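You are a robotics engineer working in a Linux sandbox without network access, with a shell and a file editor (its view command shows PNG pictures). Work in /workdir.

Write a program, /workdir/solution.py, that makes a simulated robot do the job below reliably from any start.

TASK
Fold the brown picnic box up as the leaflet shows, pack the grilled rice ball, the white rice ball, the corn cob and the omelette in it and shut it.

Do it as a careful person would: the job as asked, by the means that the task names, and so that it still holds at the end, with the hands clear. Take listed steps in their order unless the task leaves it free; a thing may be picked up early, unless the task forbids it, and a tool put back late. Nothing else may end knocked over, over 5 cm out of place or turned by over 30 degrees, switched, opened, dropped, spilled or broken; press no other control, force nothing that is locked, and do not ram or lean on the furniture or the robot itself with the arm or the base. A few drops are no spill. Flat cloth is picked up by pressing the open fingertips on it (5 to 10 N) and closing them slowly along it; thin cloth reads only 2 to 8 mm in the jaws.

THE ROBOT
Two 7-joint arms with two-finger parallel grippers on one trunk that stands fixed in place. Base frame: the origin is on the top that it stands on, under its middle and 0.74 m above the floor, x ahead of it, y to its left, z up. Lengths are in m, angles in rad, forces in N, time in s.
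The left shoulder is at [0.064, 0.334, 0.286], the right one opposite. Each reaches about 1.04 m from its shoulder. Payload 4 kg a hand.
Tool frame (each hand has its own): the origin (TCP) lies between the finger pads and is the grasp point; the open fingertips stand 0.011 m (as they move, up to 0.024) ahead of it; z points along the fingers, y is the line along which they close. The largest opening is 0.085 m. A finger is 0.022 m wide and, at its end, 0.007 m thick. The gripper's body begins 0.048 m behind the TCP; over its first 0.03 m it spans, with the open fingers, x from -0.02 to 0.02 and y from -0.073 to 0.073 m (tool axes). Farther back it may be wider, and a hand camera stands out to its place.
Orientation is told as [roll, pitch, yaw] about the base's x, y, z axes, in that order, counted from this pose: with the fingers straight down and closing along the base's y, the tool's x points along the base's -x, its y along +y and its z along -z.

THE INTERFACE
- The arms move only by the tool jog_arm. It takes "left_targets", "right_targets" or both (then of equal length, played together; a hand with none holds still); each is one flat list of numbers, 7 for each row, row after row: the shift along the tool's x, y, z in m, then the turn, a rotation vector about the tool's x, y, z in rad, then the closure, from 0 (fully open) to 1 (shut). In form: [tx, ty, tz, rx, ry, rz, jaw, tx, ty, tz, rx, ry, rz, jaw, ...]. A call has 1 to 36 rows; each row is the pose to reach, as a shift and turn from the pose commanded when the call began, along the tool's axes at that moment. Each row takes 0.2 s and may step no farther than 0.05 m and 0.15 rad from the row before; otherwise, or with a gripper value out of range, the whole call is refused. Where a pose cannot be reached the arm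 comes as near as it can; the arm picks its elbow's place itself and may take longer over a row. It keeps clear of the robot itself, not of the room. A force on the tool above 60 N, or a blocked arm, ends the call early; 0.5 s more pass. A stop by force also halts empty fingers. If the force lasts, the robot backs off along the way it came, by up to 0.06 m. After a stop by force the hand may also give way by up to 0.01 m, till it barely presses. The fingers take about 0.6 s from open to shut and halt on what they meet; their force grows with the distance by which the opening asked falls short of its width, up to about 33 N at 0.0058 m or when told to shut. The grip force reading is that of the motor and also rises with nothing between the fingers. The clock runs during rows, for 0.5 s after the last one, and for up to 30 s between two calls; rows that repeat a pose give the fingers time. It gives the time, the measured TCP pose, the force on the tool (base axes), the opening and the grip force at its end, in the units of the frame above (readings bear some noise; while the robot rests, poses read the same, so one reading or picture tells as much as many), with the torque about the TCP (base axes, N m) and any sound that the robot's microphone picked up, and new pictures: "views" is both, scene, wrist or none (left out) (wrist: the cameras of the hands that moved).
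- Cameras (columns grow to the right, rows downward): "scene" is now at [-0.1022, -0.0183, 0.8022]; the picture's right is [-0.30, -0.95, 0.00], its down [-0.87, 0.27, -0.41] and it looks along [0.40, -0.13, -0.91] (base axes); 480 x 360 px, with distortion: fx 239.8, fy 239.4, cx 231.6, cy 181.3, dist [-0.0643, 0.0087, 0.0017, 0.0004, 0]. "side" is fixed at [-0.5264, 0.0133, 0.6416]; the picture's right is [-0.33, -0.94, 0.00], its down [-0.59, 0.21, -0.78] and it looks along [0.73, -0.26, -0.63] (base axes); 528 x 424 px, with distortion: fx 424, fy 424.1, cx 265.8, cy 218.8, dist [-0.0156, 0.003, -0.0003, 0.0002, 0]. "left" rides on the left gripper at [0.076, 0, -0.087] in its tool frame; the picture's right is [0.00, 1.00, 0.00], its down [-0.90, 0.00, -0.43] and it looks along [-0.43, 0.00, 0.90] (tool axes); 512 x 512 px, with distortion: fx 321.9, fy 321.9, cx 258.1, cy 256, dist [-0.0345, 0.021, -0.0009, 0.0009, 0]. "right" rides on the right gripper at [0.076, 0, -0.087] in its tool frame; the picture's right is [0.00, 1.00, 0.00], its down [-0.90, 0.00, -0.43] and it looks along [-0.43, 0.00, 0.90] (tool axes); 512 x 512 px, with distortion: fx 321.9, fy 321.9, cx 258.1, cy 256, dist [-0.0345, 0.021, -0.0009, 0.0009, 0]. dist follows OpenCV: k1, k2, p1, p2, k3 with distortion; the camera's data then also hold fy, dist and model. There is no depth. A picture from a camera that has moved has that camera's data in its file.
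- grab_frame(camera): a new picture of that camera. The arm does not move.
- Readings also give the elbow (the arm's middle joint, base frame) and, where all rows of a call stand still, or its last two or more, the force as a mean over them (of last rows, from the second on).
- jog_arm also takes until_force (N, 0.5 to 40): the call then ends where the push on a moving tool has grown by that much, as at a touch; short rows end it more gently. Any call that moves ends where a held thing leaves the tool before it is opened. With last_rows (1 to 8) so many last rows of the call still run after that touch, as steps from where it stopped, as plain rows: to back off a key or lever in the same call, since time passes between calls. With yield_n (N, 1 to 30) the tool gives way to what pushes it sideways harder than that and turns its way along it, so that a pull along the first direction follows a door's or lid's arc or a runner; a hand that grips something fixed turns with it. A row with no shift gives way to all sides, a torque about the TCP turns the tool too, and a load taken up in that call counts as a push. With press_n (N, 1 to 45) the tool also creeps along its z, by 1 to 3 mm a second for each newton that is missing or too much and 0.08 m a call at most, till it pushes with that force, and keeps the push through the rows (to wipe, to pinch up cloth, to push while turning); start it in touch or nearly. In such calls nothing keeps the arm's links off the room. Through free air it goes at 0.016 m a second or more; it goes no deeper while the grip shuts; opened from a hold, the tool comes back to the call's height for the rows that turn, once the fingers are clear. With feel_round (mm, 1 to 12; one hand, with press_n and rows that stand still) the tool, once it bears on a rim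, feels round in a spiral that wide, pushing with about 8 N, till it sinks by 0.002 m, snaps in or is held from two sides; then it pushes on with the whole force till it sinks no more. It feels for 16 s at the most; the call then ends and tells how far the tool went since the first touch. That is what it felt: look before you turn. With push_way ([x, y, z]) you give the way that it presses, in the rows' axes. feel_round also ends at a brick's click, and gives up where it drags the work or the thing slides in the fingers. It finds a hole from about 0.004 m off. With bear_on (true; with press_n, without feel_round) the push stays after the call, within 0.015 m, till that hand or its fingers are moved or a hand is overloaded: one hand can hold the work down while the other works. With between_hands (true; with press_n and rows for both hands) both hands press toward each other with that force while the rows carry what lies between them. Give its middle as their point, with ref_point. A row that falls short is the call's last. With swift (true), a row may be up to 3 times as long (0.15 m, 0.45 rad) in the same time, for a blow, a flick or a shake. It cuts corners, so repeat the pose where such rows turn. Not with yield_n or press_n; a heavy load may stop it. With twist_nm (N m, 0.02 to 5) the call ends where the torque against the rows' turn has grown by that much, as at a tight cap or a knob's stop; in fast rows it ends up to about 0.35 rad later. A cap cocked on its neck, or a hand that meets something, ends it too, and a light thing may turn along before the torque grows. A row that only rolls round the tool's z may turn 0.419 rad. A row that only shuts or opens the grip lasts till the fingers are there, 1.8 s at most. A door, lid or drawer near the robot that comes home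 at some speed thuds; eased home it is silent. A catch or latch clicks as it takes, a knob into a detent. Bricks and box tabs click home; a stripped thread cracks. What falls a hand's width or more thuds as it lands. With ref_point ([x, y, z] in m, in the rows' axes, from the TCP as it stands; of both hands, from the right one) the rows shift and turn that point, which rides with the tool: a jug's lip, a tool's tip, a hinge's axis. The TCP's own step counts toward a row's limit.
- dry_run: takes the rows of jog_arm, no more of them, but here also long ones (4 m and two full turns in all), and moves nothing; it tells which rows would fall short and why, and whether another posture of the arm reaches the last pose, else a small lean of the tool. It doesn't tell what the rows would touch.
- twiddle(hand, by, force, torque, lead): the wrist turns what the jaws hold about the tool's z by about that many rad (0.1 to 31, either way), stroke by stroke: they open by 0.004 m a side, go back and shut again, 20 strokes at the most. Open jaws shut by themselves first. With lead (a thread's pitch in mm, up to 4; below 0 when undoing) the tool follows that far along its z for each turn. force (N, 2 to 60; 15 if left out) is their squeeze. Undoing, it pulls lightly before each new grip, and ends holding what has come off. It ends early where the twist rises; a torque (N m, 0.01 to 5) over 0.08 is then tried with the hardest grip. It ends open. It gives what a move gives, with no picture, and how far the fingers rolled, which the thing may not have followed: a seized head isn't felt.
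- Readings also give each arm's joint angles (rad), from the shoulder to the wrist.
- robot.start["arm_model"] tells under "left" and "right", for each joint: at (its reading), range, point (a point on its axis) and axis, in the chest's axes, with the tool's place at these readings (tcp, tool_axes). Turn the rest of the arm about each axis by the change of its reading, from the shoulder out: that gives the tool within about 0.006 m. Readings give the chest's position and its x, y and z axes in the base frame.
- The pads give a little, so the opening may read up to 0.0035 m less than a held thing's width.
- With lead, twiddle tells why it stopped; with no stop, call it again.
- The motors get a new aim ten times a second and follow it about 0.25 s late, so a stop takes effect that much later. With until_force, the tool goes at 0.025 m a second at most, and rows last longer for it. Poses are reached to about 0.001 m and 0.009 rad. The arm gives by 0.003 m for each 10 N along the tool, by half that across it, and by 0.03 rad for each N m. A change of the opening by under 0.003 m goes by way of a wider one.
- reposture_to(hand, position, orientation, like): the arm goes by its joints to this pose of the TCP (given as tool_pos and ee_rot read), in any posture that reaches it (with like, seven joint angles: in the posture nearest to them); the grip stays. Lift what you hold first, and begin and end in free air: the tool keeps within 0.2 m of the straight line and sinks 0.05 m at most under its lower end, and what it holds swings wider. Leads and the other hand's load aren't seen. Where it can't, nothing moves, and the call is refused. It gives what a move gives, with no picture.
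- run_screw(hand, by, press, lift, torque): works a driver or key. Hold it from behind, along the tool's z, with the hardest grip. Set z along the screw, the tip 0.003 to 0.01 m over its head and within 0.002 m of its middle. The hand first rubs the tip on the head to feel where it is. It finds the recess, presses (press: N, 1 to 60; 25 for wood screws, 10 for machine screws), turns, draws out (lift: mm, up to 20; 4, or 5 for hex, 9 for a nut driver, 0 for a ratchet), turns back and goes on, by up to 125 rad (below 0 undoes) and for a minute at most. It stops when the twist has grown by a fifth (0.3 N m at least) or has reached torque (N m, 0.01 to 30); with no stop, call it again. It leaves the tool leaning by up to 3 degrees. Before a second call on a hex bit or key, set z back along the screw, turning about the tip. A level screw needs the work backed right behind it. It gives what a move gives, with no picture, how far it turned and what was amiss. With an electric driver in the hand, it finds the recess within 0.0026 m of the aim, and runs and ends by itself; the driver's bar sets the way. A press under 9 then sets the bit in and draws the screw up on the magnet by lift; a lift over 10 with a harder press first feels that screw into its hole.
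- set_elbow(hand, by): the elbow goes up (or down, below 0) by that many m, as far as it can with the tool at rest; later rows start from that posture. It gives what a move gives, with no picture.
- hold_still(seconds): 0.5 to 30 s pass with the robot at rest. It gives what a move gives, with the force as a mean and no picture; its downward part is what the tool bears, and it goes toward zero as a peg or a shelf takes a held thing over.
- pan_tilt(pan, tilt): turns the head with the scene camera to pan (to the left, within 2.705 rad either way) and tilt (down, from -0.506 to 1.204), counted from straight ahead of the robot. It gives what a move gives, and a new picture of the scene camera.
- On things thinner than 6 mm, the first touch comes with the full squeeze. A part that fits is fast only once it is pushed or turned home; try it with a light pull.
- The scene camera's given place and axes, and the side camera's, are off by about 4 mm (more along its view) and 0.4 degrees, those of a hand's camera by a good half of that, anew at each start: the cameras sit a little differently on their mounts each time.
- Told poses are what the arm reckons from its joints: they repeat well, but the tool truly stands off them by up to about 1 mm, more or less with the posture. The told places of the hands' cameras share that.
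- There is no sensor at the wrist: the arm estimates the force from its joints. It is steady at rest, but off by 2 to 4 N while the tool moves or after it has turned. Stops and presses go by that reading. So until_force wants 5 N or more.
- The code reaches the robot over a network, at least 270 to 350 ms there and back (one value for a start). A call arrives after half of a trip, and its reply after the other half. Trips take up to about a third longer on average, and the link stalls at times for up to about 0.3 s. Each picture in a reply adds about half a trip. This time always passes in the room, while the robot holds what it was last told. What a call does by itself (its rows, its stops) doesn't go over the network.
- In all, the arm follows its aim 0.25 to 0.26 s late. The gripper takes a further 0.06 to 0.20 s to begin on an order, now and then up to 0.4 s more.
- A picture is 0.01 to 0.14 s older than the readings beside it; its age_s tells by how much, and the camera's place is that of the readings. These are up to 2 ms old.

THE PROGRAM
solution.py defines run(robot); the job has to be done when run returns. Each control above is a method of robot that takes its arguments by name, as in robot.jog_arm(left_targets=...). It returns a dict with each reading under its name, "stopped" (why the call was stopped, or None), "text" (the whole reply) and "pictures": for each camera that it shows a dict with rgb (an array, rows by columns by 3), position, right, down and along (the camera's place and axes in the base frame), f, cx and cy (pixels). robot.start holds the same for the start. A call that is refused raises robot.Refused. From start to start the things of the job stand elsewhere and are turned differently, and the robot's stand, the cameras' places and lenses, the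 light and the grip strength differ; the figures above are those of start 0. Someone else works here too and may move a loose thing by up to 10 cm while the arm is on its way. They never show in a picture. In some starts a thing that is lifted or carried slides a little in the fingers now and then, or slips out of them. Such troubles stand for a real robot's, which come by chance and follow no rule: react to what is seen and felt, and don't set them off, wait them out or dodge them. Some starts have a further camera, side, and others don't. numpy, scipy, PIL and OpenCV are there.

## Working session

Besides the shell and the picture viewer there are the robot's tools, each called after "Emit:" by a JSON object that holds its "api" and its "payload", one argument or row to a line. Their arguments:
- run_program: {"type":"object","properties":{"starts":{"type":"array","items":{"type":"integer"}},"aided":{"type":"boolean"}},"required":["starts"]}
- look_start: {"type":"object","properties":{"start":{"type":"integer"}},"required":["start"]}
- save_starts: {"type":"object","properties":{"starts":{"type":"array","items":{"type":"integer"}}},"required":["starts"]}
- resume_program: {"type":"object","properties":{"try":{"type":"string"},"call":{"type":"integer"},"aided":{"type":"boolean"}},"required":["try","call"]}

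Start 0 reads:
clock: 0.0
left_tool_pos: [0.3759, -0.0101, 0.342]
left_ee_rot: [-0.002, -0.001, -0.002]
left_ft_force: [0.0, 0.0, 0.0]
left_moment: [0.0, 0.0, 0.0]
left_gripper_width: 0.0853
left_grip_force: 0.2
left_joint angles: [0.803, 0.367, -0.026, 1.292, 0.009, 1.482, 2.316]
left_elbow: [0.1681, 0.225, 0.6791]
right_tool_pos: [0.4152, -0.581, 0.3134]
right_ee_rot: [0.0, 0.0, 0.0]
right_ft_force: [0.0, 0.0, 0.0]
right_moment: [0.0, 0.0, 0.0]
right_gripper_width: 0.0853
right_grip_force: 0.1
right_joint angles: [-0.318, 0.314, 0.419, 1.48, -0.127, 1.375, -2.398]
right_elbow: [0.184, -0.3769, 0.6849]
chest position: [-0.0, -0.0, 0.2857]
chest axes: [[1.0, 0.0, 0.0], [0.0, 1.0, 0.0], [0.0, 0.0, 1.0]]
head pan, tilt: [-0.307, 1.143]
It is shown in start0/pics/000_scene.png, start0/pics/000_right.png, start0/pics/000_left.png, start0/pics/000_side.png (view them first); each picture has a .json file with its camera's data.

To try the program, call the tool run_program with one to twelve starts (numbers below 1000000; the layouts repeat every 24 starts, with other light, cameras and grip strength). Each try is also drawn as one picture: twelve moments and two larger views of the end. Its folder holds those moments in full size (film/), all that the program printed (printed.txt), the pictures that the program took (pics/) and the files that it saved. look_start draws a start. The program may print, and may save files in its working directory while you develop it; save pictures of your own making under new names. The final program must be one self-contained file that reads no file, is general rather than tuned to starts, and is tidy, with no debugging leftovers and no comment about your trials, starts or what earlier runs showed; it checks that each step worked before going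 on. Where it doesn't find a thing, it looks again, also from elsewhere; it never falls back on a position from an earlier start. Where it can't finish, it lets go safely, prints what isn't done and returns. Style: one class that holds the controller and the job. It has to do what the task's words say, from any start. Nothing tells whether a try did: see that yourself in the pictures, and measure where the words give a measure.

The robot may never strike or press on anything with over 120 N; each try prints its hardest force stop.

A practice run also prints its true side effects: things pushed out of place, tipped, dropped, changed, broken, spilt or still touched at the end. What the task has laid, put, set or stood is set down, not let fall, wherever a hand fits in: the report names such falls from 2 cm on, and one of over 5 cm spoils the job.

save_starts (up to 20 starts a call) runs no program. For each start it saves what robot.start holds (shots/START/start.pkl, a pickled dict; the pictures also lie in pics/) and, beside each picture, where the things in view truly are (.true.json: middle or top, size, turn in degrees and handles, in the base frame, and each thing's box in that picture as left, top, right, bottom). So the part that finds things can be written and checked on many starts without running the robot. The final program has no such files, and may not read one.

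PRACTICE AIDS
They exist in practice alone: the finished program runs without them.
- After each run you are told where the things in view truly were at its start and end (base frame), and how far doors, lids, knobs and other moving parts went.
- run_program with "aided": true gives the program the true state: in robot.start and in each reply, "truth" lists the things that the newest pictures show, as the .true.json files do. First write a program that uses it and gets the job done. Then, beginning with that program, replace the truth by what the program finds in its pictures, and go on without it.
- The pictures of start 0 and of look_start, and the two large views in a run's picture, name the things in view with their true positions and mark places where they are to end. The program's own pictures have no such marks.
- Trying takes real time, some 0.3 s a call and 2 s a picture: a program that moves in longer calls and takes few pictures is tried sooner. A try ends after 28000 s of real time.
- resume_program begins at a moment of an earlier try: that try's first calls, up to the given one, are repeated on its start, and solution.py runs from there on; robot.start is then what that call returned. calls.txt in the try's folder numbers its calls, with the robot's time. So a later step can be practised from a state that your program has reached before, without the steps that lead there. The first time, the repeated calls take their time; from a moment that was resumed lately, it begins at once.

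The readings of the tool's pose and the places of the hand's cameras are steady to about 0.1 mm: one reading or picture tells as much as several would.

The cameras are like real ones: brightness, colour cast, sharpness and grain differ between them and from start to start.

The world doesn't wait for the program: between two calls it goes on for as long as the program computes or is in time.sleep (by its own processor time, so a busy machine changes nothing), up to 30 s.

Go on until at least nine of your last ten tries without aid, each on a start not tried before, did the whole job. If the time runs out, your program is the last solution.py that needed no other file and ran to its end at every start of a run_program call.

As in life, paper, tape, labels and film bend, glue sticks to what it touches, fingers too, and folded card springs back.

```bash
cd /workdir && ls -laR . | head -50 && cat start0/pics/*.json | head -150; nproc; free -g
```

```text
.:
total 16
drwxr-xr-x  4 agent agent 4096 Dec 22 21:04 .
drwxr-xr-x 22 root  root  4096 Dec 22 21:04 ..
drwxr-xr-x  2 agent agent 4096 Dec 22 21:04 pics
drwxr-xr-x  3 agent agent 4096 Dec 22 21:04 start0

./pics:
total 8
drwxr-xr-x 2 agent agent 4096 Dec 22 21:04 .
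drwxr-xr-x 4 agent agent 4096 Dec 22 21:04 ..

./start0:
total 12
drwxr-xr-x 3 agent agent 4096 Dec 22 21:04 .
drwxr-xr-x 4 agent agent 4096 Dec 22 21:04 ..
drwxr-xr-x 2 agent agent 4096 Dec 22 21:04 pics

./start0/pics:
total 1352
drwxr-xr-x 2 agent agent   4096 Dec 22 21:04 .
drwxr-xr-x 3 agent agent   4096 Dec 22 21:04 ..
-rw-r--r-- 1 agent agent    272 Jan  1  1970 000_left.json
-rw-r--r-- 1 agent agent 381401 Jan  1  1970 000_left.png
-rw-r--r-- 1 agent agent    272 Jan  1  1970 000_right.json
-rw-r--r-- 1 agent agent 374666 Jan  1  1970 000_right.png
-rw-r--r-- 1 agent agent    277 Jan  1  1970 000_scene.json
-rw-r--r-- 1 agent agent 278717 Jan  1  1970 000_scene.png
-rw-r--r-- 1 agent agent    278 Jan  1  1970 000_side.json
-rw-r--r-- 1 agent agent 312768 Jan  1  1970 000_side.png
{"position": [0.3004, -0.0105, 0.4288], "right": [0.002, 1.0, -0.0018], "down": [0.902, -0.001, 0.4318], "along": [0.4318, -0.0024, -0.902], "f": 321.9, "cx": 258.1, "cy": 256.0, "fy": 321.9, "dist": [-0.0345, 0.021, -0.0009, 0.0009, 0], "model": "radial", "age_s": 0.034}{"position": [0.3389, -0.5808, 0.4012], "right": [0.0001, 1.0, -0.0002], "down": [0.9026, 0.0, 0.4304], "along": [0.4304, -0.0003, -0.9026], "f": 321.9, "cx": 258.1, "cy": 256.0, "fy": 321.9, "dist": [-0.0345, 0.021, -0.0009, 0.0009, 0], "model": "radial", "age_s": 0.025}{"position": [-0.1022, -0.0183, 0.8022], "right": [-0.3019, -0.9533, 0.0], "down": [-0.8675, 0.2747, -0.4146], "along": [0.3953, -0.1252, -0.91], "f": 239.8, "cx": 231.6, "cy": 181.3, "fy": 239.4, "dist": [-0.0643, 0.0087, 0.0017, 0.0004, 0], "model": "radial", "age_s": 0.037}{"position": [-0.5264, 0.0133, 0.6416], "right": [-0.3349, -0.9422, 0.0], "down": [-0.5934, 0.2109, -0.7768], "along": [0.7319, -0.2602, -0.6298], "f": 424.0, "cx": 265.8, "cy": 218.8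, "fy": 424.1, "dist": [-0.0156, 0.003, -0.0003, 0.0002, 0], "model": "radial", "age_s": 0.053}2
               total        used        free      shared  buff/cache   available
Mem:               3           0           3           0           0           3
Swap:              0           0           0
```

View /workdir/start0/pics/000_scene.png

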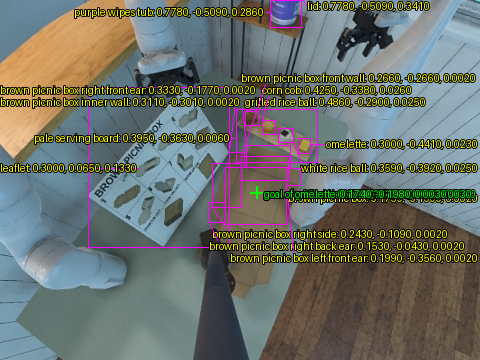

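View /workdir/start0/pics/000_right.png

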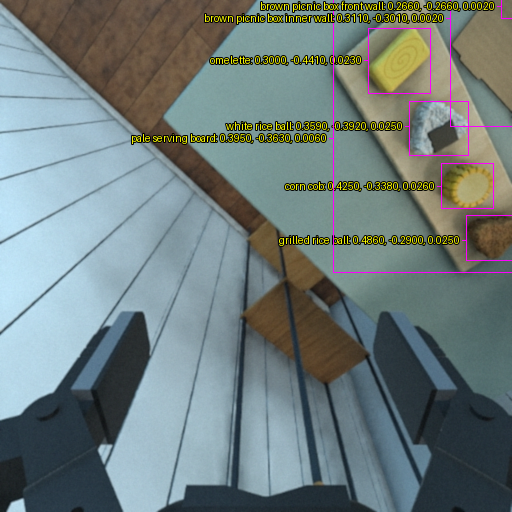

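View /workdir/start0/pics/000_left.png

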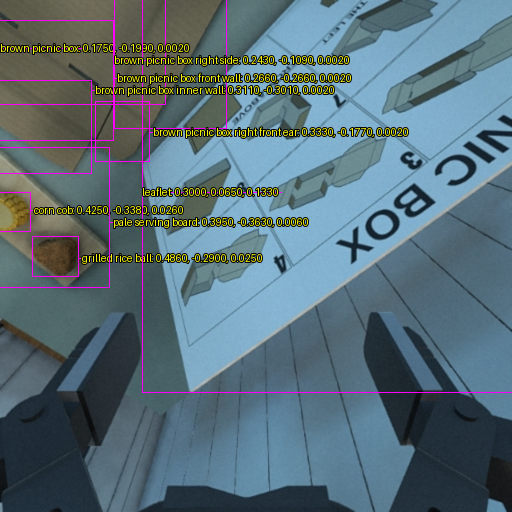

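View /workdir/start0/pics/000_side.png

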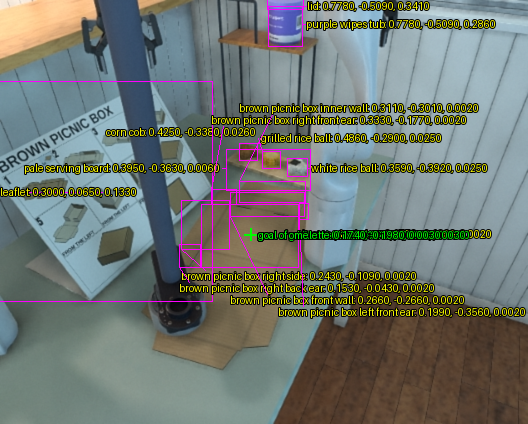

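Emit:
{"api": "save_starts", "payload": {
  "starts": [0,1,2,3,4,5,6,7,8,9,10,11,12,13,14,15,16,17,18,19]
}}

```text
shots/0: start.pkl, pics/000_scene.true.json, pics/000_right.true.json, pics/000_left.true.json, pics/000_side.true.json
shots/1: start.pkl, pics/000_scene.true.json, pics/000_right.true.json, pics/000_left.true.json, pics/000_side.true.json
shots/2: start.pkl, pics/000_scene.true.json, pics/000_right.true.json, pics/000_left.true.json, pics/000_side.true.json
shots/3: start.pkl, pics/000_scene.true.json, pics/000_right.true.json, pics/000_left.true.json, pics/000_side.true.json
shots/4: start.pkl, pics/000_scene.true.json, pics/000_right.true.json, pics/000_left.true.json, pics/000_side.true.json
shots/5: start.pkl, pics/000_scene.true.json, pics/000_right.true.json, pics/000_left.true.json, pics/000_side.true.json
shots/6: start.pkl, pics/000_scene.true.json, pics/000_right.true.json, pics/000_left.true.json, pics/000_side.true.json
shots/7: start.pkl, pics/000_scene.true.json, pics/000_right.true.json, pics/000_left.true.json, pics/000_side.true.json
shots/8: start.pkl, pics/000_scene.true.json, pics/000_right.true.json, pics/000_left.true.json, pics/000_side.true.json
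shots/9: start.pkl, pics/000_scene.true.json, pics/000_right.true.json, pics/000_left.true.json, pics/000_side.true.json
shots/10: start.pkl, pics/000_scene.true.json, pics/000_right.true.json, pics/000_left.true.json, pics/000_side.true.json
shots/11: start.pkl, pics/000_scene.true.json, pics/000_right.true.json, pics/000_left.true.json, pics/000_side.true.json
shots/12: start.pkl, pics/000_scene.true.json, pics/000_right.true.json, pics/000_left.true.json, pics/000_side.true.json
shots/13: start.pkl, pics/000_scene.true.json, pics/000_right.true.json, pics/000_left.true.json, pics/000_side.true.json
shots/14: start.pkl, pics/000_scene.true.json, pics/000_right.true.json, pics/000_left.true.json, pics/000_side.true.json
shots/15: start.pkl, pics/000_scene.true.json, pics/000_right.true.json, pics/000_left.true.json, pics/000_side.true.json
shots/16: start.pkl, pics/000_scene.true.json, pics/000_right.true.json, pics/000_left.true.json, pics/000_side.true.json
shots/17: start.pkl, pics/000_scene.true.json, pics/000_right.true.json, pics/000_left.true.json, pics/000_side.true.json
shots/18: start.pkl, pics/000_scene.true.json, pics/000_right.true.json, pics/000_left.true.json, pics/000_side.true.json
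shots/19: start.pkl, pics/000_scene.true.json, pics/000_right.true.json, pics/000_left.true.json, pics/000_side.true.json
```

```bash
cd /workdir && ls -R shots | head -40; cat shots/0/pics/*scene*.true.json; python3 -c "
import sys,numpy,scipy,cv2,PIL;print(sys.version,numpy.__version__,scipy.__version__,cv2.__version__)"; pip list 2>/dev/null
```

```text
shots:
0
1
10
11
12
13
14
15
16
17
18
19
2
3
4
5
6
7
8
9

shots/0:
pics
start.pkl

shots/0/pics:
000_left.json
000_left.png
000_left.true.json
000_right.json
000_right.png
000_right.true.json
000_scene.json
000_scene.png
000_scene.true.json
000_side.json
000_side.png
000_side.true.json

{"time_s": 0.0, "things": [{"name": "brown picnic box", "centre": [0.175, -0.199, 0.002], "size": [0.173, 0.173, 0.003], "yaw": 53.0, "tilt": 0, "foot_top_z": [0.0, 0.003], "box": [225, 167, 286, 224]}, {"name": "grilled rice ball", "centre": [0.486, -0.29, 0.025], "size": [0.055, 0.05, 0.026], "yaw": 160.0, "tilt": 0, "foot_top_z": [0.012, 0.038], "box": [245, 111, 258, 125]}, {"name": "brown picnic box inside", "top": [0.174, -0.198, 0.003], "size": [0.146, 0.136], "yaw": 53.0}, {"name": "white rice ball", "centre": [0.359, -0.392, 0.025], "size": [0.055, 0.05, 0.026], "yaw": 122.0, "tilt": 0, "foot_top_z": [0.012, 0.039], "box": [278, 128, 293, 142]}, {"name": "corn cob", "centre": [0.425, -0.338, 0.026], "size": [0.047, 0.047, 0.027], "yaw": 130.0, "tilt": 0, "foot_top_z": [0.012, 0.039], "box": [262, 120, 275, 134]}, {"name": "omelette", "centre": [0.3, -0.441, 0.023], "size": [0.052, 0.034, 0.022], "yaw": 136.0, "tilt": 0, "foot_top_z": [0.012, 0.034], "box": [298, 138, 310, 153]}, {"name": "leaflet", "centre": [0.3, 0.065, 0.133], "size": [0.42, 0.193, 0.265], "yaw": -48.0, "tilt": 0, "foot_top_z": [0.0, 0.265], "box": [88, 87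, 229, 247]}, {"name": "lid", "centre": [0.778, -0.509, 0.341], "size": [0.109, 0.107, 0.016], "yaw": -155.0, "tilt": 0, "foot_top_z": [0.333, 0.349], "box": [273, -15, 303, 0]}, {"name": "purple wipes tub", "centre": [0.778, -0.509, 0.286], "size": [0.102, 0.102, 0.118], "yaw": -155.0, "tilt": 0, "foot_top_z": [0.227, 0.345], "box": [270, -7, 301, 27]}, {"name": "pale serving board", "centre": [0.395, -0.363, 0.006], "size": [0.1, 0.32, 0.012], "yaw": 130.0, "tilt": 0, "foot_top_z": [0.0, 0.012], "box": [236, 109, 317, 162]}, {"name": "brown picnic box right side", "centre": [0.243, -0.109, 0.002], "moves": "turns", "axis": [0.8, -0.6, 0.0], "pivot": [0.227, -0.13, 0.002], "now": 0.0, "shut_open": [90.0, 0.0], "box": [212, 163, 241, 207]}, {"name": "brown picnic box right front ear", "centre": [0.333, -0.177, 0.002], "handles": [[0.348, -0.194, 0.002]], "moves": "turns", "axis": [-0.6, -0.8, 0.0], "pivot": [0.31, -0.159, 0.002], "now": -0.0, "shut_open": [90.0, 0.0], "box": [229, 152, 244, 167]}, {"name": "brown picnic box right back ear", "centre": [0.153, -0.043, 0.002], "handles": [[0.133, -0.033, 0.002]], "moves": "turns", "axis": [0.6, 0.8, 0.0], "pivot": [0.176, -0.059, 0.002], "now": 0.0, "shut_open": [90.0, 0.0], "box": [209, 202, 225, 222]}, {"name": "brown picnic box inner wall", "centre": [0.311, -0.301, 0.002], "handles": [[0.325, -0.311, 0.002]], "moves": "turns", "axis": [-0.6, -0.8, 0.0], "pivot": [0.291, -0.286, 0.002], "now": -0.0, "shut_open": [90.0, 0.0], "box": [246, 145, 290, 167]}, {"name": "brown picnic box front wall", "centre": [0.266, -0.266, 0.002], "moves": "turns", "axis": [-0.6, -0.8, 0.0], "pivot": [0.245, -0.251, 0.002], "now": -0.0, "shut_open": [90.0, 0.0], "box": [241, 156, 289, 180]}, {"name": "brown picnic box left front ear", "centre":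 [0.199, -0.356, 0.002], "handles": [[0.223, -0.362, 0.002]], "moves": "turns", "axis": [-0.6, -0.8, 0.0], "pivot": [0.175, -0.339, 0.002], "now": -0.0, "shut_open": [90.0, 0.0], "box": [286, 168, 300, 185]}]}3.13.15 (main, Aug  5 2026, 12:25:43) [GCC 15.3.0] 2.3.5 1.16.1 4.12.0
```

Emit:
{"api": "save_starts", "payload": {
  "starts": [20,21,22,23,24,25,26,27,28,29,30,31,32,33,34,35,36,37,38,39]
}}

```text
shots/20: start.pkl, pics/000_scene.true.json, pics/000_right.true.json, pics/000_left.true.json, pics/000_side.true.json
shots/21: start.pkl, pics/000_scene.true.json, pics/000_right.true.json, pics/000_left.true.json, pics/000_side.true.json
shots/22: start.pkl, pics/000_scene.true.json, pics/000_right.true.json, pics/000_left.true.json, pics/000_side.true.json
shots/23: start.pkl, pics/000_scene.true.json, pics/000_right.true.json, pics/000_left.true.json, pics/000_side.true.json
shots/24: start.pkl, pics/000_scene.true.json, pics/000_right.true.json, pics/000_left.true.json, pics/000_side.true.json
shots/25: start.pkl, pics/000_scene.true.json, pics/000_right.true.json, pics/000_left.true.json, pics/000_side.true.json
shots/26: start.pkl, pics/000_scene.true.json, pics/000_right.true.json, pics/000_left.true.json, pics/000_side.true.json
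shots/27: start.pkl, pics/000_scene.true.json, pics/000_right.true.json, pics/000_left.true.json, pics/000_side.true.json
shots/28: start.pkl, pics/000_scene.true.json, pics/000_right.true.json, pics/000_left.true.json, pics/000_side.true.json
shots/29: start.pkl, pics/000_scene.true.json, pics/000_right.true.json, pics/000_left.true.json, pics/000_side.true.json
shots/30: start.pkl, pics/000_scene.true.json, pics/000_right.true.json, pics/000_left.true.json, pics/000_side.true.json
shots/31: start.pkl, pics/000_scene.true.json, pics/000_right.true.json, pics/000_left.true.json, pics/000_side.true.json
shots/32: start.pkl, pics/000_scene.true.json, pics/000_right.true.json, pics/000_left.true.json, pics/000_side.true.json
shots/33: start.pkl, pics/000_scene.true.json, pics/000_right.true.json, pics/000_left.true.json, pics/000_side.true.json
shots/34: start.pkl, pics/000_scene.true.json, pics/000_right.true.json, pics/000_left.true.json, pics/000_side.true.json
shots/35: start.pkl, pics/000_scene.true.json, pics/000_right.true.json, pics/000_left.true.json, pics/000_side.true.json
shots/36: start.pkl, pics/000_scene.true.json, pics/000_right.true.json, pics/000_left.true.json, pics/000_side.true.json
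shots/37: start.pkl, pics/000_scene.true.json, pics/000_right.true.json, pics/000_left.true.json, pics/000_side.true.json
shots/38: start.pkl, pics/000_scene.true.json, pics/000_right.true.json, pics/000_left.true.json, pics/000_side.true.json
shots/39: start.pkl, pics/000_scene.true.json, pics/000_right.true.json, pics/000_left.true.json, pics/000_side.true.json
```

```bash
cd /workdir && mkdir -p v && cat > mont.py <<'E'
import pickle,numpy as np,cv2
def mont(ims,cols):
    h=max(i.shape[0] for i in ims);w=max(i.shape[1] for i in ims)
    rows=(len(ims)+cols-1)//cols
    M=np.zeros((rows*h,cols*w,3),np.uint8)
    for k,i in enumerate(ims):
        M[k//cols*h:k//cols*h+i.shape[0],k%cols*w:k%cols*w+i.shape[1]]=i
    return M
E
python3 -c "
from mont import *
s=pickle.load(open('shots/0/start.pkl','rb'))
for k,v in s.items():
    if k!='pictures': print(k,repr(v))
print({k:{a:(b.shape if a=='rgb' else b) for a,b in v.items()} for k,v in s['pictures'].items()})
for g in range(2):
  ims=[]
  for i in range(12*g,12*g+12):
    s=pickle.load(open(f'shots/{i}/start.pkl','rb'))
    im=s['pictures']['scene']['rgb'][:,:,::-1].copy()
    cv2.putText(im,str(i),(5,20),0,0.7,(0,0,255),2)
    ims.append(im)
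  cv2.imwrite(f'v/m{g}.png',mont(ims,4))
"
```

```text
stopped None
text 'clock: 0.0\nleft_tool_pos: [0.3759, -0.0101, 0.342]\nleft_ee_rot: [-0.002, -0.001, -0.002]\nleft_ft_force: [0.0, 0.0, 0.0]\nleft_moment: [0.0, 0.0, 0.0]\nleft_gripper_width: 0.0853\nleft_grip_force: 0.2\nleft_joint angles: [0.803, 0.367, -0.026, 1.292, 0.009, 1.482, 2.316]\nleft_elbow: [0.1681, 0.225, 0.6791]\nright_tool_pos: [0.4152, -0.581, 0.3134]\nright_ee_rot: [0.0, 0.0, 0.0]\nright_ft_force: [0.0, 0.0, 0.0]\nright_moment: [0.0, 0.0, 0.0]\nright_gripper_width: 0.0853\nright_grip_force: 0.1\nright_joint angles: [-0.318, 0.314, 0.419, 1.48, -0.127, 1.375, -2.398]\nright_elbow: [0.184, -0.3769, 0.6849]\nchest position: [-0.0, -0.0, 0.2857]\nchest axes: [[1.0, 0.0, 0.0], [0.0, 1.0, 0.0], [0.0, 0.0, 1.0]]\nhead pan, tilt: [-0.307, 1.143]'
clock 0.0
left_tool_pos [0.3759, -0.0101, 0.342]
left_ee_rot [-0.002, -0.001, -0.002]
left_ft_force [0.0, 0.0, 0.0]
left_moment [0.0, 0.0, 0.0]
left_gripper_width 0.0853
left_grip_force 0.2
left_joint angles [0.803, 0.367, -0.026, 1.292, 0.009, 1.482, 2.316]
left_elbow [0.1681, 0.225, 0.6791]
right_tool_pos [0.4152, -0.581, 0.3134]
right_ee_rot [0.0, 0.0, 0.0]
right_ft_force [0.0, 0.0, 0.0]
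right_moment [0.0, 0.0, 0.0]
right_gripper_width 0.0853
right_grip_force 0.1
right_joint angles [-0.318, 0.314, 0.419, 1.48, -0.127, 1.375, -2.398]
right_elbow [0.184, -0.3769, 0.6849]
chest position [-0.0, -0.0, 0.2857]
chest axes [[1.0, 0.0, 0.0], [0.0, 1.0, 0.0], [0.0, 0.0, 1.0]]
head pan, tilt [-0.307, 1.143]
arm_model {'left': {'at': [0.8025, 0.36634, -0.02531, 1.29172, 0.00908, 1.48196, 2.31588], 'range': [[-3.05433, 3.05433], [-2.19911, 2.19911], [-3.05433, 3.05433], [0.03491, 2.53073], [-3.05433, 3.05433], [-2.04204, 2.04204], [-3.05433, 3.05433]], 'point': [[0.06, 0.33, -0.1283], [0.0639, 0.3337, 0.0], [0.1208, 0.284, 0.1965], [0.1685, 0.2255, 0.3929], [0.3044, 0.0683, 0.3749], [0.3757, -0.0094, 0.3656], [0.3758, -0.0098, 0.1982]], 'axis': [[0.0, 0.0, -1.0], [0.7191, 0.6949, 0.0], [0.2489, -0.2576, 0.9337], [0.7353, 0.6776, -0.0091], [0.6745, -0.7331, -0.087], [0.7359, 0.6771, -0.0001], [0.0011, -0.0014, -1.0]], 'slides': [False, False, False, False, False, False, False], 'tcp': [0.3759, -0.01, 0.0561], 'tool_axes': [[-1.0, 0.0014, -0.0011], [0.0014, 1.0, -0.0014], [0.0011, -0.0014, -1.0]]}, 'right': {'at': [-0.31852, 0.31451, 0.41818, 1.47986, -0.12811, 1.37462, -2.39773], 'range': [[-3.05433, 3.05433], [-2.19911, 2.19911], [-3.05433, 3.05433], [0.03491, 2.53073], [-3.05433, 3.05433], [-2.04204, 2.04204], [-3.05433, 3.05433]], 'point': [[0.06, -0.33, -0.1283], [0.0583, -0.3351, 0.0], [0.1181, -0.3615, 0.2001], [0.1841, -0.3772, 0.3994], [0.3387, -0.5108, 0.3579], [0.4153, -0.581, 0.3372], [0.4154, -0.5809, 0.1697]], 'axis': [[0.0, 0.0, 1.0], [0.3131, 0.9497, 0.0], [-0.2938, 0.0969, -0.9509], [0.653, 0.7469, -0.1257], [-0.7219, 0.6639, 0.1952], [0.6769, 0.7361, -0.0004], [0.0004, 0.0001, 1.0]], 'slides': [False, False, False, False, False, False, False], 'tcp':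 [0.4153, -0.5809, 0.0277], 'tool_axes': [[-1.0, -0.0004, 0.0004], [-0.0004, 1.0, -0.0001], [-0.0004, -0.0001, -1.0]]}}
{'scene': {'position': array([-0.1022, -0.0183,  0.8022]), 'right': array([-0.3019, -0.9533,  0.    ]), 'down': array([-0.8675,  0.2747, -0.4146]), 'along': array([ 0.3953, -0.1252, -0.91  ]), 'f': 239.8, 'cx': 231.6, 'cy': 181.3, 'fy': 239.4, 'dist': array([-0.0643,  0.0087,  0.0017,  0.0004,  0.    ]), 'model': 'radial', 'age_s': 0.037, 'rgb': (360, 480, 3)}, 'right': {'position': array([ 0.3389, -0.5808,  0.4012]), 'right': array([ 1.e-04,  1.e+00, -2.e-04]), 'down': array([0.9026, 0.    , 0.4304]), 'along': array([ 4.304e-01, -3.000e-04, -9.026e-01]), 'f': 321.9, 'cx': 258.1, 'cy': 256.0, 'fy': 321.9, 'dist': array([-0.0345,  0.021 , -0.0009,  0.0009,  0.    ]), 'model': 'radial', 'age_s': 0.025, 'rgb': (512, 512, 3)}, 'left': {'position': array([ 0.3004, -0.0105,  0.4288]), 'right': array([ 0.002 ,  1.    , -0.0018]), 'down': array([ 0.902 , -0.001 ,  0.4318]), 'along': array([ 0.4318, -0.0024, -0.902 ]), 'f': 321.9, 'cx': 258.1, 'cy': 256.0, 'fy': 321.9, 'dist': array([-0.0345,  0.021 , -0.0009,  0.0009,  0.    ]), 'model': 'radial', 'age_s': 0.034, 'rgb': (512, 512, 3)}, 'side': {'position': array([-0.5264,  0.0133,  0.6416]), 'right': array([-0.3349, -0.9422,  0.    ]), 'down': array([-0.5934,  0.2109, -0.7768]), 'along': array([ 0.7319, -0.2602, -0.6298]), 'f': 424.0, 'cx': 265.8, 'cy': 218.8, 'fy': 424.1, 'dist': array([-0.0156,  0.003 , -0.0003,  0.0002,  0.    ]), 'model': 'radial', 'age_s': 0.053, 'rgb': (424, 528, 3)}}
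```

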